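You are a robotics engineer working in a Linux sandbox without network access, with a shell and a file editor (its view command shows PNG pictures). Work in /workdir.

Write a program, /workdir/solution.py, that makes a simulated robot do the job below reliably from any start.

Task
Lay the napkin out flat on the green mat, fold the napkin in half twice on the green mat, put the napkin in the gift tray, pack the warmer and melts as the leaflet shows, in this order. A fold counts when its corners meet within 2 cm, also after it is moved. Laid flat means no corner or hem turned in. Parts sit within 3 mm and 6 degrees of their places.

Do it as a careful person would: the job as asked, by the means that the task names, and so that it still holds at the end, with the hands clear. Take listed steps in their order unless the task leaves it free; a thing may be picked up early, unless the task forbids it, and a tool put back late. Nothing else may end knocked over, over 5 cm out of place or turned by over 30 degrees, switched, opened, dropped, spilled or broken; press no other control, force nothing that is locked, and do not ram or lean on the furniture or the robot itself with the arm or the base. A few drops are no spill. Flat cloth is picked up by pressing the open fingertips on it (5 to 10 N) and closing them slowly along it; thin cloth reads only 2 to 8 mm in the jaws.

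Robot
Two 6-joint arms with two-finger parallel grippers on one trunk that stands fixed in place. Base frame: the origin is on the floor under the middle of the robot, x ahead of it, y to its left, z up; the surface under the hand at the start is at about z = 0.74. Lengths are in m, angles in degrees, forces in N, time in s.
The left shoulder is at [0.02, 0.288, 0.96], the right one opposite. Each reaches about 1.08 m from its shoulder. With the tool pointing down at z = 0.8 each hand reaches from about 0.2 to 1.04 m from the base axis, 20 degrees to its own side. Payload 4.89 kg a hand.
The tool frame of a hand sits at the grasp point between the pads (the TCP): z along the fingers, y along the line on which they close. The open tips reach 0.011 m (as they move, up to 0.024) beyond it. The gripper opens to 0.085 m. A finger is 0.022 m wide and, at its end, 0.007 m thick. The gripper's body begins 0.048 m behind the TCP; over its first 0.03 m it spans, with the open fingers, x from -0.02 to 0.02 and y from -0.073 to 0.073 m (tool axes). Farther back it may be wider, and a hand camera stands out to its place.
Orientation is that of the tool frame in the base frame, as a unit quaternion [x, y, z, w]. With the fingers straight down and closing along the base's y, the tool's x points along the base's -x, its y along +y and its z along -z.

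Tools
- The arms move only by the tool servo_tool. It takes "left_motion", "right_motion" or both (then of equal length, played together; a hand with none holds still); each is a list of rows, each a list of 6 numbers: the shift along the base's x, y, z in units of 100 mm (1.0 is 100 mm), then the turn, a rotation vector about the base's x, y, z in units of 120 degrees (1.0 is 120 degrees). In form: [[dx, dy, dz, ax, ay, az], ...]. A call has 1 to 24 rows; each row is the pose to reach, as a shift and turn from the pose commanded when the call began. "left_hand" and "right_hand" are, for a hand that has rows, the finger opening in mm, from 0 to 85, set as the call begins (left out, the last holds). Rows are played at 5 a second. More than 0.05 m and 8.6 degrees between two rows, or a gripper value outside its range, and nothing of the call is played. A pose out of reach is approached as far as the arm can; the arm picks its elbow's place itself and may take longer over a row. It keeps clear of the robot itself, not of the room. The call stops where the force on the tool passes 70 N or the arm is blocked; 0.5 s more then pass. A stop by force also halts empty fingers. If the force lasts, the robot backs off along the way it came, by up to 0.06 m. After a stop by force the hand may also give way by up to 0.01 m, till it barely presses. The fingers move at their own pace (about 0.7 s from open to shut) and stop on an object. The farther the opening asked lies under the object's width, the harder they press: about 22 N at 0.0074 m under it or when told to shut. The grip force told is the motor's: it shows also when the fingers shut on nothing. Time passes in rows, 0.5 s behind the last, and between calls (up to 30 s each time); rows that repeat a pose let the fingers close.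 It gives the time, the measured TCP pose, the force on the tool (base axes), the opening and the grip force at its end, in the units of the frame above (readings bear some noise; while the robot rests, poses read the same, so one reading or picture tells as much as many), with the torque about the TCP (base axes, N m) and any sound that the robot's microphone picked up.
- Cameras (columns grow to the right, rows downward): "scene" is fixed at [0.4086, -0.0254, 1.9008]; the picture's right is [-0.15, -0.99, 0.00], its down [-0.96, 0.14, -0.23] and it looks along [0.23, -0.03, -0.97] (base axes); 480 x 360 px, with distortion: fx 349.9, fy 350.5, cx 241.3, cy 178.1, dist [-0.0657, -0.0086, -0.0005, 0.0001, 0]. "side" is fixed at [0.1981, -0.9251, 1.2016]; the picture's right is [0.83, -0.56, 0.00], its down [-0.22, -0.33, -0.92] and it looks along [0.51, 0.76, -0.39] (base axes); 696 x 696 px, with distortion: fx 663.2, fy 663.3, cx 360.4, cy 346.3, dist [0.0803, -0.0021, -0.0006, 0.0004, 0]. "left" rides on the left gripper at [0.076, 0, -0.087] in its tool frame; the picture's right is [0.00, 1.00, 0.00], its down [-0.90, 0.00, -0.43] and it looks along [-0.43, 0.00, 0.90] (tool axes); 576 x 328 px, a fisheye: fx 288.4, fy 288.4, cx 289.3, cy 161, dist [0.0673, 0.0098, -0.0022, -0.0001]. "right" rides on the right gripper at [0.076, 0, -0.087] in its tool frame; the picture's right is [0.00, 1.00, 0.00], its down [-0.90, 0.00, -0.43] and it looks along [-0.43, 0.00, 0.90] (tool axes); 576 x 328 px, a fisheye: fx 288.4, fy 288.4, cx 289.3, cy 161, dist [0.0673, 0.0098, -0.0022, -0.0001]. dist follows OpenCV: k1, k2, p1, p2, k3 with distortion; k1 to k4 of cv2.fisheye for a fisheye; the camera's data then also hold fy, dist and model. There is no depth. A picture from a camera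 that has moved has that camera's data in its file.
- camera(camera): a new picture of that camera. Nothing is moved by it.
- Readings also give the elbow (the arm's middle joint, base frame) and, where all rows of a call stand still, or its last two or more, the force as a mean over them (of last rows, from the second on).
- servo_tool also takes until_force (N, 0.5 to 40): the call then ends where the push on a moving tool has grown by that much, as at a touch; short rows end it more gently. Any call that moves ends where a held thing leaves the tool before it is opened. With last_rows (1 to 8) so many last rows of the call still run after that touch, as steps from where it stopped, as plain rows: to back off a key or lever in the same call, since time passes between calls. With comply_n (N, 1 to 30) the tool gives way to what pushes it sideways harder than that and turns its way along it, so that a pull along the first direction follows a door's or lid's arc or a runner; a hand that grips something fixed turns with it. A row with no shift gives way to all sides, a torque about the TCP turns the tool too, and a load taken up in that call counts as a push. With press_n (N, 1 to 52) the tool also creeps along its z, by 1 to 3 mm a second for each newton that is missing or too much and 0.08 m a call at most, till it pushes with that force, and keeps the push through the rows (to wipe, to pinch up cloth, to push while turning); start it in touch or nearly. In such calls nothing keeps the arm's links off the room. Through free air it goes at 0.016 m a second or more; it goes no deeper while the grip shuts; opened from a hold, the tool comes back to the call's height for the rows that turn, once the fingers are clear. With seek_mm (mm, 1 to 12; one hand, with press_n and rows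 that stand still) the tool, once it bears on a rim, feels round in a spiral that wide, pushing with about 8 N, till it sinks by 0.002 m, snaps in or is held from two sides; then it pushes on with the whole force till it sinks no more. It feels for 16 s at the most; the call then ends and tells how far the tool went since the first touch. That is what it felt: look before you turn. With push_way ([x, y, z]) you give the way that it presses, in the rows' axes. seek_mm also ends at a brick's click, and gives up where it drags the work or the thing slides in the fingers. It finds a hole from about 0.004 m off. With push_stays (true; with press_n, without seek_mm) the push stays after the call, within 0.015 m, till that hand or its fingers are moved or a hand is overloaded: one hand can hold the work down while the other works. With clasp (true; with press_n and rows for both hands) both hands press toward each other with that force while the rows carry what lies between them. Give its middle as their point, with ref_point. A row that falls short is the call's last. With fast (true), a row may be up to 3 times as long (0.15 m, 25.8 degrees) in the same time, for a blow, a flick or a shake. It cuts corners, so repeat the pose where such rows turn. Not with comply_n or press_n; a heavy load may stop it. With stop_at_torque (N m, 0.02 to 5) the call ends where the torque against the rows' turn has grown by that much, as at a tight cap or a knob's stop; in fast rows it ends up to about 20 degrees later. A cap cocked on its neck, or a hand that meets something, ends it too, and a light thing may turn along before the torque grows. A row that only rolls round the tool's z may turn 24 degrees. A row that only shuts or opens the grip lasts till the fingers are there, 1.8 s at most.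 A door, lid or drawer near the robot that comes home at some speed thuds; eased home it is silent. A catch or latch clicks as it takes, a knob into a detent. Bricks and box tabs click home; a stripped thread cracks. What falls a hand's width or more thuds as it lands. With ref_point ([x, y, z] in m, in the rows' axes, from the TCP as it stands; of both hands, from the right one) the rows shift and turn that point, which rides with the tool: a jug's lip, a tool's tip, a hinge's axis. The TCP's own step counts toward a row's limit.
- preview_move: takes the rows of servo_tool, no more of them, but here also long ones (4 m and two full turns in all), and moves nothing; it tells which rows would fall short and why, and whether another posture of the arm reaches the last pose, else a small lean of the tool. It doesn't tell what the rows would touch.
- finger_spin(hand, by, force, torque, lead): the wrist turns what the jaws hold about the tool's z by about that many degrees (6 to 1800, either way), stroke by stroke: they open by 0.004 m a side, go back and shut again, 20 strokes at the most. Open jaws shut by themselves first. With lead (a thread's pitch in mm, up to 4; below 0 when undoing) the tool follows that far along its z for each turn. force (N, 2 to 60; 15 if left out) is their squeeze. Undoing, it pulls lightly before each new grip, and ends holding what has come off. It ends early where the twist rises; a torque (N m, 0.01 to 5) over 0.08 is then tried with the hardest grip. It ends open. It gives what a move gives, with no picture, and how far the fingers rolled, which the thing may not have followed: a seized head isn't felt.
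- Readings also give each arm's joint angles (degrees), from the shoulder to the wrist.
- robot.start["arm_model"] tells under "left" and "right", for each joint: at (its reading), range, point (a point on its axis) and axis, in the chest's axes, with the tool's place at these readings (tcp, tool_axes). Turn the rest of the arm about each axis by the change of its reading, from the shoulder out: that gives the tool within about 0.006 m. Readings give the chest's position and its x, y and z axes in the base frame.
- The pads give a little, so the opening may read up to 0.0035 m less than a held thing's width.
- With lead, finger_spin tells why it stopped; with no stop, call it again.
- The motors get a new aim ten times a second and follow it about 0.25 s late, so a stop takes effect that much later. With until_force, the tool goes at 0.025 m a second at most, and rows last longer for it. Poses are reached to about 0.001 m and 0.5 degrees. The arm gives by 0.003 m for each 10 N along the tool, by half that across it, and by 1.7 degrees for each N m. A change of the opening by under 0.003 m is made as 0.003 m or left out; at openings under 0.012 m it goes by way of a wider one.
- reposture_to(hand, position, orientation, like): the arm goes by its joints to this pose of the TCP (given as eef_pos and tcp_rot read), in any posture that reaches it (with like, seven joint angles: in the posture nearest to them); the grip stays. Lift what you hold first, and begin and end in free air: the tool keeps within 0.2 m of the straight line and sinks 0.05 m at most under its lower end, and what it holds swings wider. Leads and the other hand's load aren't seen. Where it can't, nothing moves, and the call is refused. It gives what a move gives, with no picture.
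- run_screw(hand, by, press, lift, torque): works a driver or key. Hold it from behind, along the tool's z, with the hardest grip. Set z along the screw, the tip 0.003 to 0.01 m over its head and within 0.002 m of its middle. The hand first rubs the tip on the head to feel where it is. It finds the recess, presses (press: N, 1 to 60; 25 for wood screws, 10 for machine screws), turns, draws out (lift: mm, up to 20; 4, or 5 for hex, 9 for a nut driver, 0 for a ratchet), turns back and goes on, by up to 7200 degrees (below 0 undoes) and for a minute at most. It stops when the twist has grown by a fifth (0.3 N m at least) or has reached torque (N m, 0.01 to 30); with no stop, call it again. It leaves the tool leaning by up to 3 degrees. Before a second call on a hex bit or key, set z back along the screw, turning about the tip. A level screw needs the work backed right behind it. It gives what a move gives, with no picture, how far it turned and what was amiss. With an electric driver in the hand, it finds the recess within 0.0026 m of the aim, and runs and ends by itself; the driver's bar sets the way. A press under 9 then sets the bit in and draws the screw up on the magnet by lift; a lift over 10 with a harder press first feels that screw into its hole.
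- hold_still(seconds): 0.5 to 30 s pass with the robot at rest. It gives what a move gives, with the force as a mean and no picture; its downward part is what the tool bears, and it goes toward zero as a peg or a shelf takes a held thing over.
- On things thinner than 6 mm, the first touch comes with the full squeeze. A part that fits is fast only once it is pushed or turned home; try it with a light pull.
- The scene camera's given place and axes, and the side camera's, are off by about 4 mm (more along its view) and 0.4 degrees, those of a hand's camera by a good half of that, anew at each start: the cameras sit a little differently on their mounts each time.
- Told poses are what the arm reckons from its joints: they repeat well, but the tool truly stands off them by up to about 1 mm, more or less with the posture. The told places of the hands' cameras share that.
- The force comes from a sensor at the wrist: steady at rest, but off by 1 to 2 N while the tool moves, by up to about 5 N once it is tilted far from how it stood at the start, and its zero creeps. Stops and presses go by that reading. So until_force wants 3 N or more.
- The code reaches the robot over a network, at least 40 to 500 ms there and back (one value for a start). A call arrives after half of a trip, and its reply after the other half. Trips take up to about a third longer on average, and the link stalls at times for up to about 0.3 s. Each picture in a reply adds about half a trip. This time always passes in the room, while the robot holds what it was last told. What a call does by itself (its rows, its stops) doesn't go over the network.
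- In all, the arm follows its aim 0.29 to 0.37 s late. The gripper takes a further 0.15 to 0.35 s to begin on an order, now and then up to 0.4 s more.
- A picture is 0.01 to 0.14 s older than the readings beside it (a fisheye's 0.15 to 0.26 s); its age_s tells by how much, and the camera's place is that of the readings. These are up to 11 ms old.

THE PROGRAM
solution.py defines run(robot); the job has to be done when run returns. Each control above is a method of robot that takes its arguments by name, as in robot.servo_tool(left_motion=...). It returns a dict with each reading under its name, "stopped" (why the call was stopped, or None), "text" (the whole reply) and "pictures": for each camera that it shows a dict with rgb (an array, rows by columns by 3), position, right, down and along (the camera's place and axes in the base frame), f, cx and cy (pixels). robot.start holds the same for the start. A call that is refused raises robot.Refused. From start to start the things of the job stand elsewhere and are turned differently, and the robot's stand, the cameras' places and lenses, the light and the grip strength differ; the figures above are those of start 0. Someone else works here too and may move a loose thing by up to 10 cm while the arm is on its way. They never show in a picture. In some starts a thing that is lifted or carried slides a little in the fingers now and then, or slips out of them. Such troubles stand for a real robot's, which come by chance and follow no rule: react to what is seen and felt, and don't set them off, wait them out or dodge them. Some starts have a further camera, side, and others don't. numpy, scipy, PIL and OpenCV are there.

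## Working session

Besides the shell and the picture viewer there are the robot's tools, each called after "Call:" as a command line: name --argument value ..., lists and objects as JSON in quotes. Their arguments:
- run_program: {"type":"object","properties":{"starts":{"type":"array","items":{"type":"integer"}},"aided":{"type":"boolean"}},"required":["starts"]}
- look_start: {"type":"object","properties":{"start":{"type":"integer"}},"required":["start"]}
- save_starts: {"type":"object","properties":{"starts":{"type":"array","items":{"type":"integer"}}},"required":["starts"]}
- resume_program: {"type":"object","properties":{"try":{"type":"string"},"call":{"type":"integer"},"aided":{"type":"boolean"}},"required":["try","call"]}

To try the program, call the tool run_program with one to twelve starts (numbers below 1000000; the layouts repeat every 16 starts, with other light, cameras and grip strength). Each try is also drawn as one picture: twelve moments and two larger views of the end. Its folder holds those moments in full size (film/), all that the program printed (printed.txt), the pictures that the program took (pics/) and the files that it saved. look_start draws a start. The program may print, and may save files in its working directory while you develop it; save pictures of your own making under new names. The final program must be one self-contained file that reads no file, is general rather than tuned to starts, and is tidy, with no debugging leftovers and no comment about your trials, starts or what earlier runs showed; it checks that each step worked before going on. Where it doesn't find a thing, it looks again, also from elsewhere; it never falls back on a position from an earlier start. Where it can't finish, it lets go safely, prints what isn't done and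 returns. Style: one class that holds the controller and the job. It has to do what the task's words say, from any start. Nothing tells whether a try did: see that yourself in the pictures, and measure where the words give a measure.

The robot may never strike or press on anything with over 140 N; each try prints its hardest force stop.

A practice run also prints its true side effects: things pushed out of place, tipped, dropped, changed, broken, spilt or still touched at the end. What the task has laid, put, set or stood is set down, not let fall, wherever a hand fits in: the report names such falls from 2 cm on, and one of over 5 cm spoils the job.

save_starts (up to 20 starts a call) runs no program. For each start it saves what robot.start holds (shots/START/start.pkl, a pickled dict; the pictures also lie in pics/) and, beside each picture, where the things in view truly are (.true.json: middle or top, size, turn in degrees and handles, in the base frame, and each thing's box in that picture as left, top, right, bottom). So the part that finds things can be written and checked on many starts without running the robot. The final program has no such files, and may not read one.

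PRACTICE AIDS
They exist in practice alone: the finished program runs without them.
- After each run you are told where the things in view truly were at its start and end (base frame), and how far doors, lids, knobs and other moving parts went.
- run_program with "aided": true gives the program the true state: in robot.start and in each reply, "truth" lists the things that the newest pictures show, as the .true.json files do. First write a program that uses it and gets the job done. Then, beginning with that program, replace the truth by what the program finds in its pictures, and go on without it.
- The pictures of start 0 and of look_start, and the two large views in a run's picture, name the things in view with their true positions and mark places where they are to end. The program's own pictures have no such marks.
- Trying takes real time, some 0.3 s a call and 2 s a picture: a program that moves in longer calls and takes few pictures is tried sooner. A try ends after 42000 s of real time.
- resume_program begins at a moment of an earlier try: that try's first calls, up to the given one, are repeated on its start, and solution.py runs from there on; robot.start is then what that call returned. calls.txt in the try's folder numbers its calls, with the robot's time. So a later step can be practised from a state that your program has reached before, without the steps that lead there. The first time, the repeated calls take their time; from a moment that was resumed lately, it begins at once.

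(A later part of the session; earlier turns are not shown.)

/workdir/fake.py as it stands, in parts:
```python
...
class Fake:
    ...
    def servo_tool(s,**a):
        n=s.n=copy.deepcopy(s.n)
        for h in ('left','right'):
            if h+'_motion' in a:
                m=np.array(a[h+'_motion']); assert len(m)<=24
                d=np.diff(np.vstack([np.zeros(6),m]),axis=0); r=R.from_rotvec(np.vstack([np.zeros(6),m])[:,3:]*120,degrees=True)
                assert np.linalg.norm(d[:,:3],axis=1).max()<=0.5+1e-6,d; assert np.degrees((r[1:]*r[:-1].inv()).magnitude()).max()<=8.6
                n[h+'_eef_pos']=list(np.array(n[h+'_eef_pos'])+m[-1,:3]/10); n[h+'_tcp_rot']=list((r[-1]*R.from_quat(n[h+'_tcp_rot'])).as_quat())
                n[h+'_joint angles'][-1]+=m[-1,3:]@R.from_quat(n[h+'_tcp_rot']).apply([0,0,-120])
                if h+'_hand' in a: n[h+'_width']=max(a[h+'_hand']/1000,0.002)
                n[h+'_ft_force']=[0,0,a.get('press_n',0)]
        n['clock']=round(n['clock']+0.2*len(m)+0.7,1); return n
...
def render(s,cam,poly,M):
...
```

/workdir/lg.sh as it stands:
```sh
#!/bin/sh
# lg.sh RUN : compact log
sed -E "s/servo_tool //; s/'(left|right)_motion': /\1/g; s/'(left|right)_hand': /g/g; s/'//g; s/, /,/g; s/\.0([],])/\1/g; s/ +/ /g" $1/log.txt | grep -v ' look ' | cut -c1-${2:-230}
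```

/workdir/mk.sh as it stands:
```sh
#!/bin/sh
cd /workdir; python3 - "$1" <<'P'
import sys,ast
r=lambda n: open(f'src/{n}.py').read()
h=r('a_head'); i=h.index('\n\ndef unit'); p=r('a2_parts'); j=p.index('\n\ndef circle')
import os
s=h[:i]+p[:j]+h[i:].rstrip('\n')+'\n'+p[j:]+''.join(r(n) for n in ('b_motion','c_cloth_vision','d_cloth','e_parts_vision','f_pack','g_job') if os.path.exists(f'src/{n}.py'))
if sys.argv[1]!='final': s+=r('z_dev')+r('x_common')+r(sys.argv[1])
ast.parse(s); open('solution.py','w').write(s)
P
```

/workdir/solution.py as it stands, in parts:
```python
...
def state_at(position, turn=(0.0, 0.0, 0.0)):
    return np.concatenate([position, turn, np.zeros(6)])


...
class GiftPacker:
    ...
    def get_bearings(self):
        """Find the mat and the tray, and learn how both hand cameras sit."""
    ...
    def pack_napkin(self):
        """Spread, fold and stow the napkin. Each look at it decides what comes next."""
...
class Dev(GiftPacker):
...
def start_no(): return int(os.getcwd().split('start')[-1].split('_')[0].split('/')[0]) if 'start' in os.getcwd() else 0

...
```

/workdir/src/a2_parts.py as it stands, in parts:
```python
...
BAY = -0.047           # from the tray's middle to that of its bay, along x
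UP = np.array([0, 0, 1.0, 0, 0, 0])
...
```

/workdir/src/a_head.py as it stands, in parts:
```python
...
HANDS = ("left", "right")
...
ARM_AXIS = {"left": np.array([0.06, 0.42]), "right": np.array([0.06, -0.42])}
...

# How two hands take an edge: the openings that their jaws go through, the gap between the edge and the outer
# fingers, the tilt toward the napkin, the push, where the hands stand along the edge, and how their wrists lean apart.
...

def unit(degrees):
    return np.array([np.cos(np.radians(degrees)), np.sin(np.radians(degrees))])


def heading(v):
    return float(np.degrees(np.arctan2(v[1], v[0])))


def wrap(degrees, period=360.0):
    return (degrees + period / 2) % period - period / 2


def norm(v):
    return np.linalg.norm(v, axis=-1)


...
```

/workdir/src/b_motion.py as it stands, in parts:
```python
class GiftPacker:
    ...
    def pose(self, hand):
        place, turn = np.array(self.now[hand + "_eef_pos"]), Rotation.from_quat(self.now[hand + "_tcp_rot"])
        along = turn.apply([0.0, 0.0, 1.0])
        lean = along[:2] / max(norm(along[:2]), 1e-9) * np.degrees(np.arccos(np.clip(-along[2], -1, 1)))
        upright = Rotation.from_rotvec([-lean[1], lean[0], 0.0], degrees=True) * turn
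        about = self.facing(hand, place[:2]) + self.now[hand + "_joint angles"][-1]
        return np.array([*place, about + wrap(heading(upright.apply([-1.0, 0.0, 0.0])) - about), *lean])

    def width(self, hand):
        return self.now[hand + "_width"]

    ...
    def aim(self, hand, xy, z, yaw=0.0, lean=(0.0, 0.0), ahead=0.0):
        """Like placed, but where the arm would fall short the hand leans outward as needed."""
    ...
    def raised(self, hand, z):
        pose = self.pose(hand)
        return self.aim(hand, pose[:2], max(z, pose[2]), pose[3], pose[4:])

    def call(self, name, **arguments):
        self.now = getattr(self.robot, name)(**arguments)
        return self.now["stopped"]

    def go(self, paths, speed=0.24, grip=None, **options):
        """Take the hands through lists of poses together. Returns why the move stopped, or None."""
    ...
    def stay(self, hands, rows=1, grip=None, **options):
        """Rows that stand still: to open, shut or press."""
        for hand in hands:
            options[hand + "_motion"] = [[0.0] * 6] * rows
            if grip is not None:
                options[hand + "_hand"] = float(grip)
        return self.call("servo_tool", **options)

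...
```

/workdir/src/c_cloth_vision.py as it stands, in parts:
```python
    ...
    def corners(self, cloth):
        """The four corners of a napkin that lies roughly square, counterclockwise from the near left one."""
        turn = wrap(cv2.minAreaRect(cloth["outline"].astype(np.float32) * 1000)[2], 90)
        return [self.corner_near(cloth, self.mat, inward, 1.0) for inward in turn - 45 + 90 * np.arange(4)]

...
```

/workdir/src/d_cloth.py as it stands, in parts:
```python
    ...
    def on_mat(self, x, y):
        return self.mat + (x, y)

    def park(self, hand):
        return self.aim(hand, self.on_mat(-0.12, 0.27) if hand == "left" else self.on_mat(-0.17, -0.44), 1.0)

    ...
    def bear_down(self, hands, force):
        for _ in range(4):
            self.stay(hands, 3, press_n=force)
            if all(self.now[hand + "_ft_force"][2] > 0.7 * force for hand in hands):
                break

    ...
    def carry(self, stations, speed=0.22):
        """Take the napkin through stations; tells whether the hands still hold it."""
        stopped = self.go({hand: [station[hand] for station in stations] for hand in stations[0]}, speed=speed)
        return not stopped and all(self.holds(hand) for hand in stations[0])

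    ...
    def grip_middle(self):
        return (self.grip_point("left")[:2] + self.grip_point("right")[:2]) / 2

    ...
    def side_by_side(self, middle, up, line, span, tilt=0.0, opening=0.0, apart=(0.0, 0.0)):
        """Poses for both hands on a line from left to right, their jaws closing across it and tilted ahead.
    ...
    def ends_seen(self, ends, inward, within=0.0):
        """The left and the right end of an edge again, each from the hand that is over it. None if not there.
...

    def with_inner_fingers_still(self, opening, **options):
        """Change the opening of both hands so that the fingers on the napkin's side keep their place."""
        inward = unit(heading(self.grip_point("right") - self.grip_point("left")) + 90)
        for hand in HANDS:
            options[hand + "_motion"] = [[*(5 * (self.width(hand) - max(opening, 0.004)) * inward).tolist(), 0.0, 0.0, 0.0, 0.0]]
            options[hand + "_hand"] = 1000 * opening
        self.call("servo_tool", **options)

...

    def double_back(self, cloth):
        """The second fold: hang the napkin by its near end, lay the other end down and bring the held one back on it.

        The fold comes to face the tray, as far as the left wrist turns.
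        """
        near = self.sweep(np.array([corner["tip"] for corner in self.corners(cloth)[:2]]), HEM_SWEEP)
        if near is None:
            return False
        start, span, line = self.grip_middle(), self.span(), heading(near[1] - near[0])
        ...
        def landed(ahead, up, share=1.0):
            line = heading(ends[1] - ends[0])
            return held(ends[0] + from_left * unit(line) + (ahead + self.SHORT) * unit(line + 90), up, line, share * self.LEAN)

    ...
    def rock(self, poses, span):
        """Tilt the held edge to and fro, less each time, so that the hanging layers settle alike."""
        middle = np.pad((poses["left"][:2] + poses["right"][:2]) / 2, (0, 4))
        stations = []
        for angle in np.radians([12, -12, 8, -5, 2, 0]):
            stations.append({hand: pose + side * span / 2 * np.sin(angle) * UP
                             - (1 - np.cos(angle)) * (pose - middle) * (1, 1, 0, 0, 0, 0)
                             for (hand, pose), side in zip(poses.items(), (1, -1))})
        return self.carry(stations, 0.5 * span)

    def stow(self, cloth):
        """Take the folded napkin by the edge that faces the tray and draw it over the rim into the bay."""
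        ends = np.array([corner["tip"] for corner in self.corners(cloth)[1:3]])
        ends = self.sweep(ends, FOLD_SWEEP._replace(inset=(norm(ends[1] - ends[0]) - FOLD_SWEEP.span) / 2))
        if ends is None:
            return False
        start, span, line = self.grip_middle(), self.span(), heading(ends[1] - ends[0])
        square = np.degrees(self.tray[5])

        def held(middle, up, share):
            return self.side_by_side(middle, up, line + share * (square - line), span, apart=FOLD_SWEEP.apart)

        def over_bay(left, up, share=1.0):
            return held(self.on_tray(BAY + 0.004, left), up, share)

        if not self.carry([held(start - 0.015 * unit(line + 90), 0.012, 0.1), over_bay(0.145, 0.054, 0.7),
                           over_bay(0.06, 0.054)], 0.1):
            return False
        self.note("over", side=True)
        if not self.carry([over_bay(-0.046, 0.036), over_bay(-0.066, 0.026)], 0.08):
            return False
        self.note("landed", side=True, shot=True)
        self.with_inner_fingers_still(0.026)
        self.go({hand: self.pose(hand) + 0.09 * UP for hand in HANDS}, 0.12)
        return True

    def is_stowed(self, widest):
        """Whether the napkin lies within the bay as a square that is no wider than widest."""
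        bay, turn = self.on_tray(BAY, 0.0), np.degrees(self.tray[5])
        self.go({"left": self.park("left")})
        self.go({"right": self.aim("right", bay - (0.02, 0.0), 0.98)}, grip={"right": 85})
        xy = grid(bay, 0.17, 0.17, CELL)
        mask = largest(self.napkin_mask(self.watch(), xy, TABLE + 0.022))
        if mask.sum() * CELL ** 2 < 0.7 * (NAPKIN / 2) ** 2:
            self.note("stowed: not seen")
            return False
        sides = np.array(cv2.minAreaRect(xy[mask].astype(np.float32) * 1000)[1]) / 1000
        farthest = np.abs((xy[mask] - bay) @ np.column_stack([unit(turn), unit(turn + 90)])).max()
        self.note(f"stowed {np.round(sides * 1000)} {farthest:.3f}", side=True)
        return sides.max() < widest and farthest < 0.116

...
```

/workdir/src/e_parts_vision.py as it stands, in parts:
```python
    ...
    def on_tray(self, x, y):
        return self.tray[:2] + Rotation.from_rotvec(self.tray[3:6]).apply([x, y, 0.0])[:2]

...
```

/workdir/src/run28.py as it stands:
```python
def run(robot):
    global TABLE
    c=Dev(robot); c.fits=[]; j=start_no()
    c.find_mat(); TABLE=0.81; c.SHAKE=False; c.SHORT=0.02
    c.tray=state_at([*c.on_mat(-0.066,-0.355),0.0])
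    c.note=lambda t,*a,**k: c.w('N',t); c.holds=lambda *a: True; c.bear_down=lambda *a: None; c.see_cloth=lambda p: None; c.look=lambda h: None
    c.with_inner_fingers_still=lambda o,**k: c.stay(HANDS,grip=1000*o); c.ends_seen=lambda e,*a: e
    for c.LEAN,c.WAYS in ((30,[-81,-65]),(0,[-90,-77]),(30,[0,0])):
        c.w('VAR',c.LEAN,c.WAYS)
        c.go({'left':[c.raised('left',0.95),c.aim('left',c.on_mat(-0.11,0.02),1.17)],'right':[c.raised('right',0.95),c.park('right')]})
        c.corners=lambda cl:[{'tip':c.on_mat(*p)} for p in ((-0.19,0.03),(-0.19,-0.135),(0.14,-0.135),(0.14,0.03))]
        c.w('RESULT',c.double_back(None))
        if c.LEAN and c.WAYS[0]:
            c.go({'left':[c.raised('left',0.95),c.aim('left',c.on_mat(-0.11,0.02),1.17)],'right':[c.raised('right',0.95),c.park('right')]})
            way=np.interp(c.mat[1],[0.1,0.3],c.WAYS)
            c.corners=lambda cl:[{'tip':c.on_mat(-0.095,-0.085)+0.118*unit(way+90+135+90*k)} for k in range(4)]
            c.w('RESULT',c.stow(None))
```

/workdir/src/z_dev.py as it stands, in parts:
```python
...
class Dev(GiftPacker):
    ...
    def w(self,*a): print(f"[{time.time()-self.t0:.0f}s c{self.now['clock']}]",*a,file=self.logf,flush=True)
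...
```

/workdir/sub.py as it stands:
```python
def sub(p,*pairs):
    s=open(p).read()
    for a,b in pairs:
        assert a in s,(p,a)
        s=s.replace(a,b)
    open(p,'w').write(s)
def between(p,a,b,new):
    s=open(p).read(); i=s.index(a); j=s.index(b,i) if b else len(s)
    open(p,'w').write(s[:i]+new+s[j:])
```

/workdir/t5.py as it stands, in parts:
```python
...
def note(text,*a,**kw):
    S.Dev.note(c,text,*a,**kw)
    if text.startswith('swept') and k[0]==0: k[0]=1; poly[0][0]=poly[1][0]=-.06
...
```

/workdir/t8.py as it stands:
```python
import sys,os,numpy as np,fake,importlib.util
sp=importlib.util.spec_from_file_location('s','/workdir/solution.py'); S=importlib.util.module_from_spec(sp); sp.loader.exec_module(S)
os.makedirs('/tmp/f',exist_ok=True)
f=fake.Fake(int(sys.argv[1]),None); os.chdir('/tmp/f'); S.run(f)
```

```bash
cd /workdir && python3 - <<'E'
from sub import *
sub('src/b_motion.py',('''self.now[hand + "_joint angles"][-1]
''','''self.now[hand + "_joint angles"][-1] * (1 if hand == "left" else -1)
'''))
sub('fake.py',("apply([0,0,-120])","apply([0,0,-120])*(1 if h=='left' else -1)"))
E
./mk.sh run28 && python3 t8.py 4 && grep -E "RESULT|VAR|SHORT|STOP" /tmp/f/log.txt
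```

```text
[0s c0.0] VAR 30 [-81, -65]
[0s c28.1] RESULT True
[0s c53.9] RESULT True
[0s c53.9] VAR 0 [-90, -77]
[0s c86.0] RESULT True
[0s c86.0] VAR 30 [0, 0]
[0s c116.7] RESULT True
```

Call:
run_program --starts '[1,4,12]' --aided true

```text
start 1: the program ran to its end; ended at 111 s after 46 calls; force stops 0; side effects: none; picture: runs/047_start1/film.png
truly, at the start (base frame, m): napkin middle [0.806, 0.08, 0.762], its own corners [[0.712, 0.128, 0.741], [0.775, 0.023, 0.741], [0.767, 0.044, 0.778], [0.95, 0.137, 0.741]], 23% lying open; green mat top [0.798, 0.148, 0.74], turned -90.0 degrees; gift tray top [0.685, -0.207, 0.758], turned -90.0 degrees; beeswax tealight middle [0.638, -0.377, 0.764], turned -90.0 degrees; melt warmer middle [0.819, -0.397, 0.781], turned -90.0 degrees; warmer dish middle [0.833, -0.477, 0.762], turned -19.0 degrees; pink wax melt middle [0.881, -0.359, 0.762], turned -55.0 degrees; green wax melt middle [0.729, -0.372, 0.762], turned -90.0 degrees; orange wax melt middle [0.659, -0.512, 0.762], turned -90.0 degrees; purple wax melt middle [0.691, -0.423, 0.762], turned -19.0 degrees; red wax melt middle [0.569, -0.381, 0.762], turned 104.0 degrees; gift tray middle [0.732, -0.207, 0.765], turned -90.0 degrees; gift board middle [0.736, -0.322, 0.746], turned -90.0 degrees; gift leaflet middle [1.047, -0.301, 0.873], turned -86.0 degrees
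truly, at the end (base frame, m): napkin middle [0.806, 0.08, 0.762], its own corners [[0.712, 0.128, 0.741], [0.775, 0.023, 0.741], [0.767, 0.044, 0.778], [0.95, 0.137, 0.741]], 23% lying open; green mat top [0.798, 0.148, 0.74], turned -90.0 degrees; gift tray top [0.685, -0.207, 0.758], turned -90.0 degrees; beeswax tealight middle [0.638, -0.377, 0.764], turned -90.0 degrees; melt warmer middle [0.819, -0.397, 0.781], turned -90.0 degrees; warmer dish middle [0.833, -0.477, 0.762], turned -19.0 degrees; pink wax melt middle [0.881, -0.359, 0.762], turned -55.0 degrees; green wax melt middle [0.729, -0.372, 0.762], turned -90.0 degrees; orange wax melt middle [0.659, -0.512, 0.762], turned -90.0 degrees; purple wax melt middle [0.691, -0.423, 0.762], turned -19.0 degrees; red wax melt middle [0.569, -0.381, 0.762], turned 104.0 degrees; gift tray middle [0.732, -0.207, 0.765], turned -90.0 degrees; gift board middle [0.736, -0.322, 0.746], turned -90.0 degrees

start 4: the program ran to its end; ended at 126 s after 46 calls; force stops 0; side effects: none; picture: runs/047_start4/film.png
truly, at the start (base frame, m): napkin middle [0.788, 0.305, 0.762], its own corners [[0.717, 0.354, 0.748], [0.738, 0.261, 0.741], [0.724, 0.298, 0.748], [0.841, 0.342, 0.781]], 18% lying open; green mat top [0.748, 0.298, 0.74], turned -90.0 degrees; gift tray top [0.635, -0.057, 0.758], turned -90.0 degrees; beeswax tealight middle [0.588, -0.227, 0.764], turned -90.0 degrees; melt warmer middle [0.811, -0.226, 0.781], turned -159.0 degrees; warmer dish middle [0.769, -0.347, 0.762], turned -90.0 degrees; pink wax melt middle [0.679, -0.362, 0.762], turned -90.0 degrees; green wax melt middle [0.737, -0.232, 0.762], turned 13.0 degrees; orange wax melt middle [0.651,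 -0.298, 0.762], turned 160.0 degrees; purple wax melt middle [0.702, -0.305, 0.762], turned -172.0 degrees; red wax melt middle [0.532, -0.409, 0.762], turned 41.0 degrees; gift board middle [0.686, -0.172, 0.746], turned -90.0 degrees; gift tray middle [0.682, -0.057, 0.765], turned -90.0 degrees; gift leaflet middle [1.041, -0.185, 0.873], turned -74.0 degrees; blue t-shirt middle [0.877, -0.547, 0.775], its own corners (two of the hem, then the upper outer ends) [[0.796, -0.542, 0.742], [0.872, -0.524, 0.741], [0.893, -0.645, 0.741], [0.816, -0.474, 0.743]], the middle of its top edge [0.969, -0.6, 0.742], 17% lying open
truly, at the end (base frame, m): napkin middle [0.788, 0.305, 0.762], its own corners [[0.717, 0.354, 0.748], [0.738, 0.261, 0.741], [0.724, 0.298, 0.748], [0.841, 0.342, 0.781]], 18% lying open; green mat top [0.748, 0.298, 0.74], turned -90.0 degrees; gift tray top [0.635, -0.057, 0.758], turned -90.0 degrees; beeswax tealight middle [0.588, -0.227, 0.764], turned -90.0 degrees; melt warmer middle [0.811, -0.226, 0.781], turned -159.0 degrees; warmer dish middle [0.769, -0.347, 0.762], turned -90.0 degrees; pink wax melt middle [0.679, -0.362, 0.762], turned -90.0 degrees; green wax melt middle [0.737, -0.232, 0.762], turned 13.0 degrees; orange wax melt middle [0.651, -0.298, 0.762], turned 160.0 degrees; purple wax melt middle [0.702, -0.305, 0.762], turned -172.0 degrees; red wax melt middle [0.532, -0.409, 0.762], turned 41.0 degrees; gift tray middle [0.682, -0.057, 0.765], turned -90.0 degrees; gift board middle [0.686, -0.172, 0.746], turned -90.0 degrees

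start 12: the program ran to its end; ended at 119 s after 53 calls; force stops 0; side effects: none; picture: runs/047_start12/film.png
truly, at the start (base frame, m): napkin middle [0.615, 0.292, 0.763], its own corners [[0.543, 0.35, 0.743], [0.581, 0.238, 0.741], [0.591, 0.274, 0.801], [0.759, 0.303, 0.741]], 23% lying open; green mat top [0.598, 0.248, 0.74], turned -90.0 degrees; gift tray top [0.485, -0.107, 0.758], turned -90.0 degrees; beeswax tealight middle [0.69, -0.369, 0.764], turned 170.0 degrees; melt warmer middle [0.619, -0.297, 0.781], turned -90.0 degrees; warmer dish middle [0.619, -0.397, 0.762], turned -90.0 degrees; pink wax melt middle [0.468, -0.327, 0.762], turned 128.0 degrees; green wax melt middle [0.448, -0.381, 0.762], turned -81.0 degrees; orange wax melt middle [0.531, -0.4, 0.762], turned -59.0 degrees; purple wax melt middle [0.523, -0.324, 0.762], turned 85.0 degrees; red wax melt middle [0.398, -0.4, 0.762], turned -180.0 degrees; gift tray middle [0.532, -0.107, 0.765], turned -90.0 degrees; gift board middle [0.536, -0.222, 0.746], turned -90.0 degrees; gift leaflet middle [0.88, -0.136, 0.873], turned -99.0 degrees
truly, at the end (base frame, m): napkin middle [0.615, 0.292, 0.763], its own corners [[0.543, 0.35, 0.743], [0.581, 0.238, 0.741], [0.591, 0.274, 0.801], [0.759, 0.303, 0.741]], 23% lying open; green mat top [0.598, 0.248, 0.74], turned -90.0 degrees; gift tray top [0.485, -0.107, 0.758], turned -90.0 degrees; beeswax tealight middle [0.69, -0.369, 0.764], turned 170.0 degrees; melt warmer middle [0.619, -0.297, 0.781], turned -90.0 degrees; warmer dish middle [0.619, -0.397, 0.762], turned -90.0 degrees; pink wax melt middle [0.468, -0.327, 0.762], turned 128.0 degrees; green wax melt middle [0.448, -0.381, 0.762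], turned -81.0 degrees; orange wax melt middle [0.531, -0.4, 0.762], turned -59.0 degrees; purple wax melt middle [0.523, -0.324, 0.762], turned 85.0 degrees; red wax melt middle [0.398, -0.4, 0.762], turned -180.0 degrees; gift tray middle [0.532, -0.107, 0.765], turned -90.0 degrees; gift board middle [0.536, -0.222, 0.746], turned -90.0 degrees
```

```bash
cd /workdir; for j in 1 4 12; do echo == $j; grep -E "RESULT|VAR|SHORT|STOP" runs/047_start$j/log.txt | cut -c1-220; done
```

```text
== 1
[0s c0.0] VAR 30 [-81, -65]
[105s c30.4] RESULT True
[133s c41.9] RESULT False
[133s c41.9] VAR 0 [-90, -77]
[229s c76.2] RESULT True
[229s c76.2] VAR 30 [0, 0]
[325s c110.7] RESULT True
== 4
[0s c0.0] VAR 30 [-81, -65]
[130s c36.4] RESULT True
[158s c49.0] RESULT False
[158s c49.0] VAR 0 [-90, -77]
[274s c88.9] RESULT True
[274s c88.9] VAR 30 [0, 0]
[371s c125.4] RESULT True
== 12
[0s c0.0] VAR 30 [-81, -65]
[105s c29.1] RESULT True
[172s c55.5] RESULT True
[172s c55.5] VAR 0 [-90, -77]
[275s c87.8] RESULT True
[275s c87.8] VAR 30 [0, 0]
[361s c119.0] RESULT True
```

```bash
cd /workdir && for j in 1 4; do ./lg.sh runs/047_start$j | grep -B3 "RESULT False"; done
```

```text
[118s c35.9] {left24,right24} |l [0.6843,0.1686,1.1704][0,0,0] F[0.4,0.1,-0.6] w0.0339 g0.1 |r [0.6242,-0.2915,0.9998][-0,0,0] F[-0.4,-0.3,0.5] w0.0339 g0.1
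[128s c39.5] {left14,g38,right14,g38.0} |l [0.6622,0.0598,1.0522][7,7,3] F[0.2,-0.4,-0.2] w0.0378 g0.1 |r [0.7129,-0.1295,0.9758][106,-3,1] F[0,-0.5,0.3] w0.0378 g0.0
[133s c41.9] {left13,g38,right13,g38.0} |l [0.6498,-0.0024,0.9842][11,10,4] F[0.1,-0.2,0] w0.0378 g0.0 |r [0.7649,-0.0329,0.9609][169,-5,1] F[0,0.1,0] w0.0378 g0.0
[133s c41.9] RESULT False
[143s c41.8] {left22,right22} |l [0.6399,0.3198,1.1698][0,0,0] F[-0.2,-0.2,0.3] w0.034 g0.1 |r [0.5799,-0.1405,1.0001][0,0,-0] F[0.4,0.7,0.2] w0.034 g0.1
[151s c45.9] {left15,g38,right15,g38.0} |l [0.6297,0.2076,1.0529][14,6,4] F[-0.3,0.3,0.7] w0.038 g0.0 |r [0.6726,0.0308,0.9767][112,-1,5] F[-0.2,0.2,-0.7] w0.038 g0.1
[158s c49] {left14,g38,right14,g38.0} |l [0.6233,0.1349,0.9778][22,10,7] F[0,-0.2,0.7] w0.038 g0.0 |r [0.7366,0.1481,0.9605][190,-2,9] F[-0.1,-0.2,-0.3] w0.038 g0.0
[158s c49] RESULT False
```

```bash
cd /workdir && python3 - <<'E'
from sub import *
s=open('src/d_cloth.py').read()
i=s.index('    def with_inner_fingers_still('); j=s.index('    def double_back(')
s=s[:i]+'''    def with_inner_fingers_still(self, opening, inward, **options):
        """Change the opening of both hands so that the fingers on the napkin's side keep their place."""
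        for hand in HANDS:
            shift = (self.width(hand) - max(opening, 0.004)) / 2 * unit(inward)
            options[hand + "_motion"] = [[*(10 * shift).tolist(), 0.0, 0.0, 0.0, 0.0]]
            options[hand + "_hand"] = 1000 * opening
        self.call("servo_tool", **options)

    def sweep(self, ends, sweep):
        """Pin the napkin with one finger of each hand and sweep all layers of an edge up against that finger.

        Returns where the edge's ends lay, first the one at the left hand, or None.
        """
        def line():
            return wrap(heading(ends[1] - ends[0]) + 90) - 90

        def at(up):
            opening = sweep.openings[0]
            inset = sweep.inset or (norm(ends[1] - ends[0]) - sweep.span) / 2
            middle = (ends[0] + (inset + sweep.span / 2) * unit(line())
                      + (opening / 2 - sweep.gap) * unit(line() + sweep.inward))
            return self.side_by_side(middle, up, line(), sweep.span, sweep.tilt, opening, sweep.apart)

        if self.go({hand: [self.raised(hand, 0.88), pose + 0.07 * UP, pose] for hand, pose in at(0.05).items()},
                   grip=dict.fromkeys(HANDS, 1000 * sweep.openings[0])):
            return None
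        ends = self.ends_seen(ends, line() + sweep.inward)
        if ends is None or self.go(at(0.003), 0.15):
            return None
        self.bear_down(HANDS, sweep.force)
        for opening in [*sweep.openings[1:], 0.0]:
            self.with_inner_fingers_still(opening, line() + sweep.inward, press_n=sweep.force)
        self.stay(HANDS, 3)
        empty = self.empty(HANDS)
        self.note(f"swept {self.width('left')} {self.width('right')}", shot=True)
        return None if empty else ends

'''+s[j:]
i=s.index('    def stow('); j=s.index('    def is_stowed(')
s=s[:i]+'''    def stow(self, cloth):
        """Take the folded napkin by the edge that faces the tray and draw it over the rim into the bay."""
        ends = self.sweep(np.array([corner["tip"] for corner in self.corners(cloth)[2:0:-1]]), FOLD_SWEEP)
        if ends is None:
            return False
        start, span, line = self.grip_middle(), self.span(), heading(ends[0] - ends[1])
        square = np.degrees(self.tray[5])

        def held(middle, up, share, more=0.0):
            return self.side_by_side(middle, up, line + share * (square - line) - 180, span,
                                     apart=np.add(FOLD_SWEEP.apart, (0.0, more)))

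        def over_bay(left, up, share=1.0):
            middle = self.on_tray(BAY + 0.004, left)
            reach = norm(middle + (span / 2, 0.0) - ARM_AXIS["left"])
            return held(middle, up, share, np.interp(reach, [0.9, 0.99], [0.0, 12.0]))

        if not self.carry([held(start - 0.015 * unit(line + 90), 0.012, 0.1), over_bay(0.145, 0.054, 0.7),
                           over_bay(0.06, 0.054)], 0.1):
            return False
        self.note("over", side=True)
        if not self.carry([over_bay(-0.046, 0.036), over_bay(-0.066, 0.026)], 0.08):
            return False
        self.note("landed", side=True, shot=True)
        self.with_inner_fingers_still(0.026, square + 90)
        self.go({hand: self.pose(hand) + 0.09 * UP for hand in HANDS}, 0.12)
        return True

'''+s[j:]
s=s.replace('''            line = heading(ends[1] - ends[0])
            return held(ends[0]''','''            line = wrap(heading(ends[1] - ends[0]) + 90) - 90
            return held(ends[0]''')
open('src/d_cloth.py','w').write(s)
s=open('src/a_head.py').read(); i=s.index('# How two hands'); j=s.index('\n\ndef unit')
s=s[:i]+'''# How two hands take an edge. inward: from the way along the edge, left hand to right, to the way into the napkin;
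# openings: what the jaws go through; gap: from the edge to the outer fingers; inset: from the edge's end to the
# left hand (None: the hands stand alike); tilt and apart: see side_by_side.
Sweep = namedtuple("Sweep", "inward openings gap force inset span tilt apart")
HEM_SWEEP = Sweep(90, [0.043], 0.008, 5, 0.013, 0.139, 3.0, (0.0, 0.0))
FOLD_SWEEP = Sweep(-90, [0.038, 0.016], 0.012, 3, None, 0.136, -2.0, (5.0, 13.0))
'''+s[j:]
open('src/a_head.py','w').write(s)
s=open('src/run28.py').read()
s=s.replace("lambda o,**k:","lambda o,i,**k:")
i=s.index('    for c.LEAN')
s=s[:i]+'''    for c.WAYS in ([-81,-65],[-93,-93]):
        c.go({'left':[c.raised('left',0.95),c.aim('left',c.on_mat(-0.11,0.02),1.17)],'right':[c.raised('right',0.95),c.park('right')]})
        way=np.interp(c.mat[1],[0.1,0.3],c.WAYS)
        c.corners=lambda cl:[{'tip':c.on_mat(-0.095,-0.085)+0.118*unit(way+90+135+90*k)} for k in range(4)]
        c.w('RESULT',c.stow(None))
'''
open('src/run29.py','w').write(s)
E
./mk.sh run29 && python3 t8.py 1 && ./lg.sh /tmp/f | sed -n 2,14p
```

```text
[0s c7.4] {left24,g38,right24,g38.0} |l [0.7844,0.0032,0.8849][-167,-5,1] F[0,0,0] w0.038 g0.1 |r [0.6448,-0.0286,0.8859][13,12,5] F[0,0,0] w0.038 g0.0
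[0s c8.7] {left3,right3} |l [0.7844,0.0032,0.8379][-167,-5,1] F[0,0,0] w0.038 g0.1 |r [0.6448,-0.0286,0.8389][13,12,5] F[0,0,0] w0.038 g0.0
[0s c9.6] {left1,g16,right1,g16.0} |l [0.7844,0.0032,0.8379][-167,-5,1] F[0,0,0] w0.016 g0.1 |r [0.6448,-0.0286,0.8389][13,12,5] F[0,0,0] w0.016 g0.0
[0s c10.5] {left1,g0,right1,g0.0} |l [0.7844,0.0032,0.8379][-167,-5,1] F[0,0,0] w0.002 g0.1 |r [0.6448,-0.0286,0.8389][13,12,5] F[0,0,0] w0.002 g0.0
[0s c11.8] {left3,right3} |l [0.7844,0.0032,0.8379][-167,-5,1] F[0,0,0] w0.002 g0.1 |r [0.6448,-0.0286,0.8389][13,12,5] F[0,0,0] w0.002 g0.0
[0s c12.7] {left1,right1} |l [0.7844,0.0032,0.8379][-167,-5,1] F[0,0,0] w0.002 g0.1 |r [0.6448,-0.0286,0.8389][13,12,5] F[0,0,0] w0.002 g0.0
[0s c12.7] N swept 0.002 0.002
[0s c15.4] {left10,right10} |l [0.7532,-0.1454,0.889][-180,-0,-4] F[0,0,0] w0.002 g0.1 |r [0.6115,-0.147,0.8904][-0,13,0] F[0,0,0] w0.002 g0.0
[0s c15.4] N over
[0s c18.1] {left10,right10} |l [0.7486,-0.2665,0.8631][-180,11,-16] F[0,0,0] w0.002 g0.1 |r [0.6071,-0.273,0.8629][0,24,-0] F[0,0,0] w0.002 g0.0
[0s c18.1] N landed
[0s c19] {left1,g26,right1,g26.0} |l [0.7486,-0.2665,0.8631][-180,11,-16] F[0,0,0] w0.026 g0.1 |r [0.6071,-0.273,0.8629][0,24,-0] F[0,0,0] w0.026 g0.0
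[0s c20.7] {left5,right5} |l [0.7486,-0.2665,0.9531][-180,11,-16] F[0,0,0] w0.026 g0.1 |r [0.6071,-0.273,0.9529][0,24,-0] F[0,0,0] w0.026 g0.0
```

Call:
run_program --starts '[0,1,3,4]' --aided true

```text
start 0: the program ran to its end; ended at 51 s after 22 calls; force stops 0; side effects: none; picture: runs/048_start0/film.png
truly, at the start (base frame, m): napkin middle [0.656, 0.025, 0.761], its own corners [[0.571, 0.098, 0.744], [0.616, -0.027, 0.741], [0.626, 0.018, 0.798], [0.782, -0.001, 0.741]], 22% lying open; green mat top [0.698, 0.098, 0.74], turned -90.0 degrees; gift tray top [0.585, -0.257, 0.758], turned -90.0 degrees; beeswax tealight middle [0.576, -0.491, 0.764], turned 82.0 degrees; melt warmer middle [0.647, -0.421, 0.781], turned 72.0 degrees; warmer dish middle [0.765, -0.538, 0.762], turned 105.0 degrees; pink wax melt middle [0.69, -0.522, 0.762], turned -168.0 degrees; green wax melt middle [0.548, -0.424, 0.762], turned -122.0 degrees; orange wax melt middle [0.72, -0.461, 0.762], turned 161.0 degrees; purple wax melt middle [0.635, -0.543, 0.762], turned 88.0 degrees; red wax melt middle [0.494, -0.531, 0.762], turned -80.0 degrees; gift board middle [0.636, -0.372, 0.746], turned -90.0 degrees; gift tray middle [0.632, -0.257, 0.765], turned -90.0 degrees
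truly, at the end (base frame, m): napkin middle [0.656, 0.025, 0.761], its own corners [[0.571, 0.098, 0.744], [0.616, -0.027, 0.741], [0.626, 0.018, 0.798], [0.782, -0.001, 0.741]], 22% lying open; green mat top [0.698, 0.098, 0.74], turned -90.0 degrees; gift tray top [0.585, -0.257, 0.758], turned -90.0 degrees; beeswax tealight middle [0.576, -0.491, 0.764], turned 82.0 degrees; melt warmer middle [0.647, -0.421, 0.781], turned 72.0 degrees; warmer dish middle [0.765, -0.538, 0.762], turned 105.0 degrees; pink wax melt middle [0.69, -0.522, 0.762], turned -168.0 degrees; green wax melt middle [0.548, -0.424, 0.762], turned -122.0 degrees; orange wax melt middle [0.72, -0.461, 0.762], turned 161.0 degrees; purple wax melt middle [0.635, -0.543, 0.762], turned 88.0 degrees; red wax melt middle [0.494, -0.531, 0.762], turned -80.0 degrees; gift tray middle [0.632, -0.257, 0.765], turned -90.0 degrees; gift board middle [0.636, -0.372, 0.746], turned -90.0 degrees; gift leaflet middle [0.97, -0.304, 0.873], turned -92.0 degrees

start 1: the program ran to its end; ended at 50 s after 22 calls; force stops 0; side effects: none; picture: runs/048_start1/film.png
truly, at the start (base frame, m): napkin middle [0.806, 0.08, 0.762], its own corners [[0.712, 0.128, 0.741], [0.775, 0.023, 0.741], [0.767, 0.044, 0.778], [0.95, 0.137, 0.741]], 23% lying open; green mat top [0.798, 0.148, 0.74], turned -90.0 degrees; gift tray top [0.685, -0.207, 0.758], turned -90.0 degrees; beeswax tealight middle [0.638, -0.377, 0.764], turned -90.0 degrees; melt warmer middle [0.819, -0.397, 0.781], turned -90.0 degrees; warmer dish middle [0.833, -0.477, 0.762], turned -19.0 degrees; pink wax melt middle [0.881, -0.359, 0.762], turned -55.0 degrees; green wax melt middle [0.729, -0.372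, 0.762], turned -90.0 degrees; orange wax melt middle [0.659, -0.512, 0.762], turned -90.0 degrees; purple wax melt middle [0.691, -0.423, 0.762], turned -19.0 degrees; red wax melt middle [0.569, -0.381, 0.762], turned 104.0 degrees; gift tray middle [0.732, -0.207, 0.765], turned -90.0 degrees; gift board middle [0.736, -0.322, 0.746], turned -90.0 degrees; gift leaflet middle [1.047, -0.301, 0.873], turned -86.0 degrees
truly, at the end (base frame, m): napkin middle [0.806, 0.08, 0.762], its own corners [[0.712, 0.128, 0.741], [0.775, 0.023, 0.741], [0.767, 0.044, 0.778], [0.95, 0.137, 0.741]], 23% lying open; green mat top [0.798, 0.148, 0.74], turned -90.0 degrees; gift tray top [0.685, -0.207, 0.758], turned -90.0 degrees; beeswax tealight middle [0.638, -0.377, 0.764], turned -90.0 degrees; melt warmer middle [0.819, -0.397, 0.781], turned -90.0 degrees; warmer dish middle [0.833, -0.477, 0.762], turned -19.0 degrees; pink wax melt middle [0.881, -0.359, 0.762], turned -55.0 degrees; green wax melt middle [0.729, -0.372, 0.762], turned -90.0 degrees; orange wax melt middle [0.659, -0.512, 0.762], turned -90.0 degrees; purple wax melt middle [0.691, -0.423, 0.762], turned -19.0 degrees; red wax melt middle [0.569, -0.381, 0.762], turned 104.0 degrees; gift tray middle [0.732, -0.207, 0.765], turned -90.0 degrees; gift board middle [0.736, -0.322, 0.746], turned -90.0 degrees; gift leaflet middle [1.047, -0.301, 0.873], turned -86.0 degrees

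start 3: the program ran to its end; ended at 50 s after 22 calls; force stops 0; side effects: none; picture: runs/048_start3/film.png
truly, at the start (base frame, m): napkin middle [0.622, 0.118, 0.765], its own corners [[0.561, 0.192, 0.753], [0.588, 0.094, 0.741], [0.559, 0.118, 0.771], [0.707, 0.107, 0.779]], 17% lying open; green mat top [0.648, 0.098, 0.74], turned -90.0 degrees; gift tray top [0.535, -0.257, 0.758], turned -90.0 degrees; beeswax tealight middle [0.502, -0.446, 0.764], turned -140.0 degrees; melt warmer middle [0.709, -0.466, 0.781], turned 17.0 degrees; warmer dish middle [0.624, -0.527, 0.762], turned -170.0 degrees; pink wax melt middle [0.557, -0.549, 0.762], turned -90.0 degrees; green wax melt middle [0.639, -0.448, 0.762], turned -47.0 degrees; orange wax melt middle [0.536, -0.502, 0.762], turned 97.0 degrees; purple wax melt middle [0.575, -0.406, 0.762], turned 141.0 degrees; red wax melt middle [0.449, -0.53, 0.762], turned -137.0 degrees; gift board middle [0.586, -0.372, 0.746], turned -90.0 degrees; gift tray middle [0.582, -0.257, 0.765], turned -90.0 degrees; gift leaflet middle [0.937, -0.357, 0.873], turned -78.0 degrees
truly, at the end (base frame, m): napkin middle [0.622, 0.118, 0.765], its own corners [[0.561, 0.192, 0.753], [0.588, 0.094, 0.741], [0.559, 0.118, 0.771], [0.707, 0.107, 0.779]], 17% lying open; green mat top [0.648, 0.098, 0.74], turned -90.0 degrees; gift tray top [0.535, -0.257, 0.758], turned -90.0 degrees; beeswax tealight middle [0.502, -0.446, 0.764], turned -140.0 degrees; melt warmer middle [0.709, -0.466, 0.781], turned 17.0 degrees; warmer dish middle [0.624, -0.527, 0.762], turned -170.0 degrees; pink wax melt middle [0.557, -0.549, 0.762], turned -90.0 degrees; green wax melt middle [0.639, -0.448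, 0.762], turned -47.0 degrees; orange wax melt middle [0.536, -0.502, 0.762], turned 97.0 degrees; purple wax melt middle [0.575, -0.406, 0.762], turned 141.0 degrees; red wax melt middle [0.449, -0.53, 0.762], turned -137.0 degrees; gift tray middle [0.582, -0.257, 0.765], turned -90.0 degrees; gift board middle [0.586, -0.372, 0.746], turned -90.0 degrees; gift leaflet middle [0.937, -0.357, 0.873], turned -78.0 degrees

start 4: the program ran to its end; ended at 55 s after 21 calls; force stops 0; side effects: none; picture: runs/048_start4/film.png
truly, at the start (base frame, m): napkin middle [0.788, 0.305, 0.762], its own corners [[0.717, 0.354, 0.748], [0.738, 0.261, 0.741], [0.724, 0.298, 0.748], [0.841, 0.342, 0.781]], 18% lying open; green mat top [0.748, 0.298, 0.74], turned -90.0 degrees; gift tray top [0.635, -0.057, 0.758], turned -90.0 degrees; beeswax tealight middle [0.588, -0.227, 0.764], turned -90.0 degrees; melt warmer middle [0.811, -0.226, 0.781], turned -159.0 degrees; warmer dish middle [0.769, -0.347, 0.762], turned -90.0 degrees; pink wax melt middle [0.679, -0.362, 0.762], turned -90.0 degrees; green wax melt middle [0.737, -0.232, 0.762], turned 13.0 degrees; orange wax melt middle [0.651, -0.298, 0.762], turned 160.0 degrees; purple wax melt middle [0.702, -0.305, 0.762], turned -172.0 degrees; red wax melt middle [0.532, -0.409, 0.762], turned 41.0 degrees; gift board middle [0.686, -0.172, 0.746], turned -90.0 degrees; gift tray middle [0.682, -0.057, 0.765], turned -90.0 degrees; gift leaflet middle [1.041, -0.185, 0.873], turned -74.0 degrees; blue t-shirt middle [0.877, -0.547, 0.775], its own corners (two of the hem, then the upper outer ends) [[0.796, -0.542, 0.742], [0.872, -0.524, 0.741], [0.893, -0.645, 0.741], [0.816, -0.474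, 0.743]], the middle of its top edge [0.969, -0.6, 0.742], 17% lying open
truly, at the end (base frame, m): napkin middle [0.788, 0.305, 0.762], its own corners [[0.717, 0.354, 0.748], [0.738, 0.261, 0.741], [0.724, 0.298, 0.748], [0.841, 0.342, 0.781]], 18% lying open; green mat top [0.748, 0.298, 0.74], turned -90.0 degrees; gift tray top [0.635, -0.057, 0.758], turned -90.0 degrees; beeswax tealight middle [0.588, -0.227, 0.764], turned -90.0 degrees; melt warmer middle [0.811, -0.226, 0.781], turned -159.0 degrees; warmer dish middle [0.769, -0.347, 0.762], turned -90.0 degrees; pink wax melt middle [0.679, -0.362, 0.762], turned -90.0 degrees; green wax melt middle [0.737, -0.232, 0.762], turned 13.0 degrees; orange wax melt middle [0.651, -0.298, 0.762], turned 160.0 degrees; purple wax melt middle [0.702, -0.305, 0.762], turned -172.0 degrees; red wax melt middle [0.532, -0.409, 0.762], turned 41.0 degrees; gift tray middle [0.682, -0.057, 0.765], turned -90.0 degrees; gift board middle [0.686, -0.172, 0.746], turned -90.0 degrees; gift leaflet middle [1.041, -0.185, 0.873], turned -74.0 degrees
```

```bash
cd /workdir; for j in 0 1 3 4; do echo == $j; ./lg.sh runs/048_start$j | grep -E -B1 "RESULT F|SHORT|STOP|N landed"; done
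```

```text
== 0
[54s c19.2] {left10,right10} |l [0.6546,-0.3237,0.8623][-180,5,-13] F[0.2,0.4,-0.6] w0.0 g18.1 |r [0.5125,-0.329,0.8625][-0,21,-0] F[0,-0.2,-0.4] w0.0 g17.4
[54s c19.2] N landed
--
[129s c47.3] {left10,right10} |l [0.6551,-0.3232,0.8627][-180,5,-13] F[0.7,-0.1,-0.2] w0.0 g18.3 |r [0.5119,-0.3284,0.8636][-0,21,-0] F[0.4,-0.2,-0.4] w0.0 g17.9
[129s c47.3] N landed
== 1
[50s c18.8] {left10,right10} |l [0.7488,-0.2661,0.8631][-180,11,-15] F[0.5,-0.2,-0.2] w0.0 g20.7 |r [0.607,-0.273,0.8632][-0,23,0] F[0,-0.2,0.2] w0.0 g20.9
[50s c18.8] N landed
--
[125s c47] {left10,right10} |l [0.7494,-0.2664,0.8628][-180,10,-16] F[0.8,-0.4,0] w0.0 g20.8 |r [0.6072,-0.2732,0.8634][-0,24,-0] F[0.2,-0.2,0] w0.0 g20.6
[125s c47] N landed
== 3
[53s c18.8] {left10,right10} |l [0.6066,-0.3255,0.8609][-181,1,-8] F[-0.4,1.3,-0.3] w0.0 g27.9 |r [0.4635,-0.3291,0.8629][0,17,0] F[-0.4,-0.3,-0.7] w0.0 g27.7
[53s c18.8] N landed
--
[131s c46.6] {left10,right10} |l [0.6062,-0.326,0.8618][-180,1,-8] F[0.1,0.6,-0.2] w0.0 g28.1 |r [0.4642,-0.3294,0.8629][0,16,0] F[-0.2,-0.6,-1.2] w0.0 g28.2
[131s c46.6] N landed
== 4
[56s c21.1] {left10,right10} |l [0.7117,-0.1209,0.861][-180,-5,0] F[0,0.3,0.7] w0.0 g28.2 |r [0.5672,-0.1216,0.8618][-0,13,-0] F[0.5,-0.4,-0.3] w0.0 g28.1
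[56s c21.1] N landed
--
[140s c51.2] {left10,right10} |l [0.7111,-0.121,0.8612][-180,-5,-0] F[0,0.1,0.7] w0.0 g28.9 |r [0.5666,-0.121,0.8618][0,13,0] F[0.8,-0.7,-0.2] w0.0 g28.6
[140s c51.2] N landed
```

```bash
cd /workdir && cat > src/run30.py <<'E'
def variant(c,j):
    c.LEAN=(0,15,30)[j//2%3]; c.SHORT={0:0.025,15:0.021,30:0.017}[c.LEAN]; c.SHAKE=j//6%2
    c.WAYS=[0,0] if j%2 else {0:[-90,-77],15:[-86,-71],30:[-81,-65]}[c.LEAN]
    c.w('VAR',c.LEAN,c.WAYS,c.SHAKE)
def run(robot):
    c=Dev(robot); c.fits=[]; c.CAP=4500; variant(c,start_no()-76)
    try: c.w('END',c.get_bearings() and c.pack_napkin())
    except TimeoutError: print('cap')
E
./mk.sh run30 && cat > t9.py <<'E'
import sys,os,numpy as np,fake,importlib.util
sp=importlib.util.spec_from_file_location('s','/workdir/solution.py'); S=importlib.util.module_from_spec(sp); sp.loader.exec_module(S)
os.makedirs('/tmp/f',exist_ok=True); os.chdir('/tmp/f')
M=np.array([.648,.148]); u=S.unit
FLAT=[[-.21,.18],[-.21,-.15],[.12,-.15],[.12,.18]]; HALF=[[-.19,.05],[-.19,-.112],[.145,-.112],[.145,.05]]
for j in map(int,sys.argv[1:]):
    os.chdir('/workdir'); f=fake.Fake(8,None); os.chdir('/tmp/f'); o=f.servo_tool
    def st(o=o,**a):
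        n=o(**a)
        for h in S.HANDS:
            if h+'_hand' in a: n[h+'_grasp_force']=20*(a[h+'_hand']<1)
        return n
    f.servo_tool=st
    c=S.Dev(f); c.mat=M; c.fits=[]; S.variant(c,j); way=np.interp(M[1],[.1,.3],c.WAYS)
    Q=[np.array([-0.09,-0.08])+0.118*u(way+135+90*k) for k in range(4)]
    def poly():
        L=open('log.txt').read()
        if ' laid' in L: return Q
        if ' swept' in L: return [[-.05,.05],[-.05,-.112],[.145,-.112],[.145,.05]]
        return HALF if ' tips' in L else FLAT
    f.pics=lambda s,cam: fake.render(s,cam,poly(),M)
    c.tray=S.state_at([*c.on_mat(-0.066,-0.355),0.0]); c.find_tray=lambda: True; c.is_stowed=lambda w: True
    S.NAPKIN_TIME=200; print(c.pack_napkin())
    os.system("grep -E 'VAR| N[0-9]|SHORT' log.txt | sed 's/TRUE.*//' | cut -c1-190")
E
python3 t9.py 10 1
```

```text
[0s c0.0] VAR 30 [-81, -65] 1
[0s c1.5] N1 SEEN 0 0.2 0.1 0.2 0.2 [326 327 326 327] 0.003 area 0.1091 
[0s c4.6] N2 tips [[116, -148], [118, 178], [-209, 178], [-209, -147]]  
[0s c14.8] N3 hang 0.3062508620678266  
[0s c18.2] N4 rocked  
[0s c27.0] N5 SEEN 1 0.2 0.1 0.1 0.1 [156 333 162 332] 0.003 area 0.0544 
[1s c30.5] N6 ends [[-189.5, 47.0], [-189.5, -109.0], [-189.5, 50.0], [-189.5, -112.0]]  
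[1s c35.3] N7 swept 0.002 0.002  
[1s c37.2] N8 lifted area 0.0226 
[1s c39.5] N9 hang  
[1s c41.8] N10 rocked  
[1s c44.7] N11 turned  
[1s c48.2] N12 laid  
[1s c50.5] N13 ends [[-32.0, 15.3], [-195.3, -22.0], [-27.1, 18.9], [-189.5, -18.2]]  
[1s c52.2] N14 ends [[-27.1, 18.9], [-189.5, -18.2], [-27.2, 19.3], [-189.7, -17.8]]  
[1s c53.9] N15 down  
[1s c54.8] N16 opened  
[1s c61.6] N17 SEEN 2 0.1 0.2 0.1 0.1 [163 165 163 163] 0.003 area 0.0279 
[2s c67.1] N18 ends [[8.5, -140.5], [-152.0, -178.0], [9.8, -142.1], [-152.8, -179.4]]  
[2s c72.8] N19 swept 0.002 0.002  
[2s c75.7] N20 over  
[2s c78.4] N21 landed  
[0s c0.0] VAR 0 [0, 0] 0
[0s c1.5] N1 SEEN 0 0.2 0.1 0.2 0.2 [326 327 326 327] 0.003 area 0.1091 
[0s c4.6] N2 tips [[116, -148], [118, 178], [-209, 178], [-209, -147]]  
[0s c14.8] N3 hang 0.3062508620678266  
[0s c23.6] N4 SEEN 1 0.2 0.1 0.1 0.1 [156 333 162 332] 0.003 area 0.0544 
[1s c27.1] N5 ends [[-189.5, 47.0], [-189.5, -109.0], [-189.5, 50.0], [-189.5, -112.0]]  
[1s c31.9] N6 swept 0.002 0.002  
[1s c33.8] N7 lifted area 0.0226 
[1s c36.1] N8 hang  
[1s c38.0] N9 turned  
[1s c41.5] N10 laid  
[1s c43.8] N11 ends [[-178.7, -1.3], [-178.7, -168.8], [-173.0, 3.5], [-173.0, -163.0]]  
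[1s c45.3] N12 ends [[-173.0, 3.5], [-173.0, -163.0], [-173.0, 3.5], [-173.0, -163.0]]  
[1s c47.0] N13 down  
[1s c47.9] N14 opened  
[1s c52.7] N15 SEEN 2 0.1 0.1 0.1 0.2 [164 165 167 162] 0.003 area 0.0279 
[1s c59.3] N16 ends [[-8.0, -163.0], [-173.0, -161.5], [-6.7, -163.2], [-173.2, -162.8]]  
[2s c65.0] N17 swept 0.002 0.002  
[2s c67.7] N18 over  
[2s c70.4] N19 landed  
True
True
```

```bash
cd /workdir && sed -i 's/return self.carry(stations, 0.5 \* span)/return self.carry(stations, 0.28 * span)/' src/d_cloth.py && ./mk.sh run30
```

```text
(no output)
```

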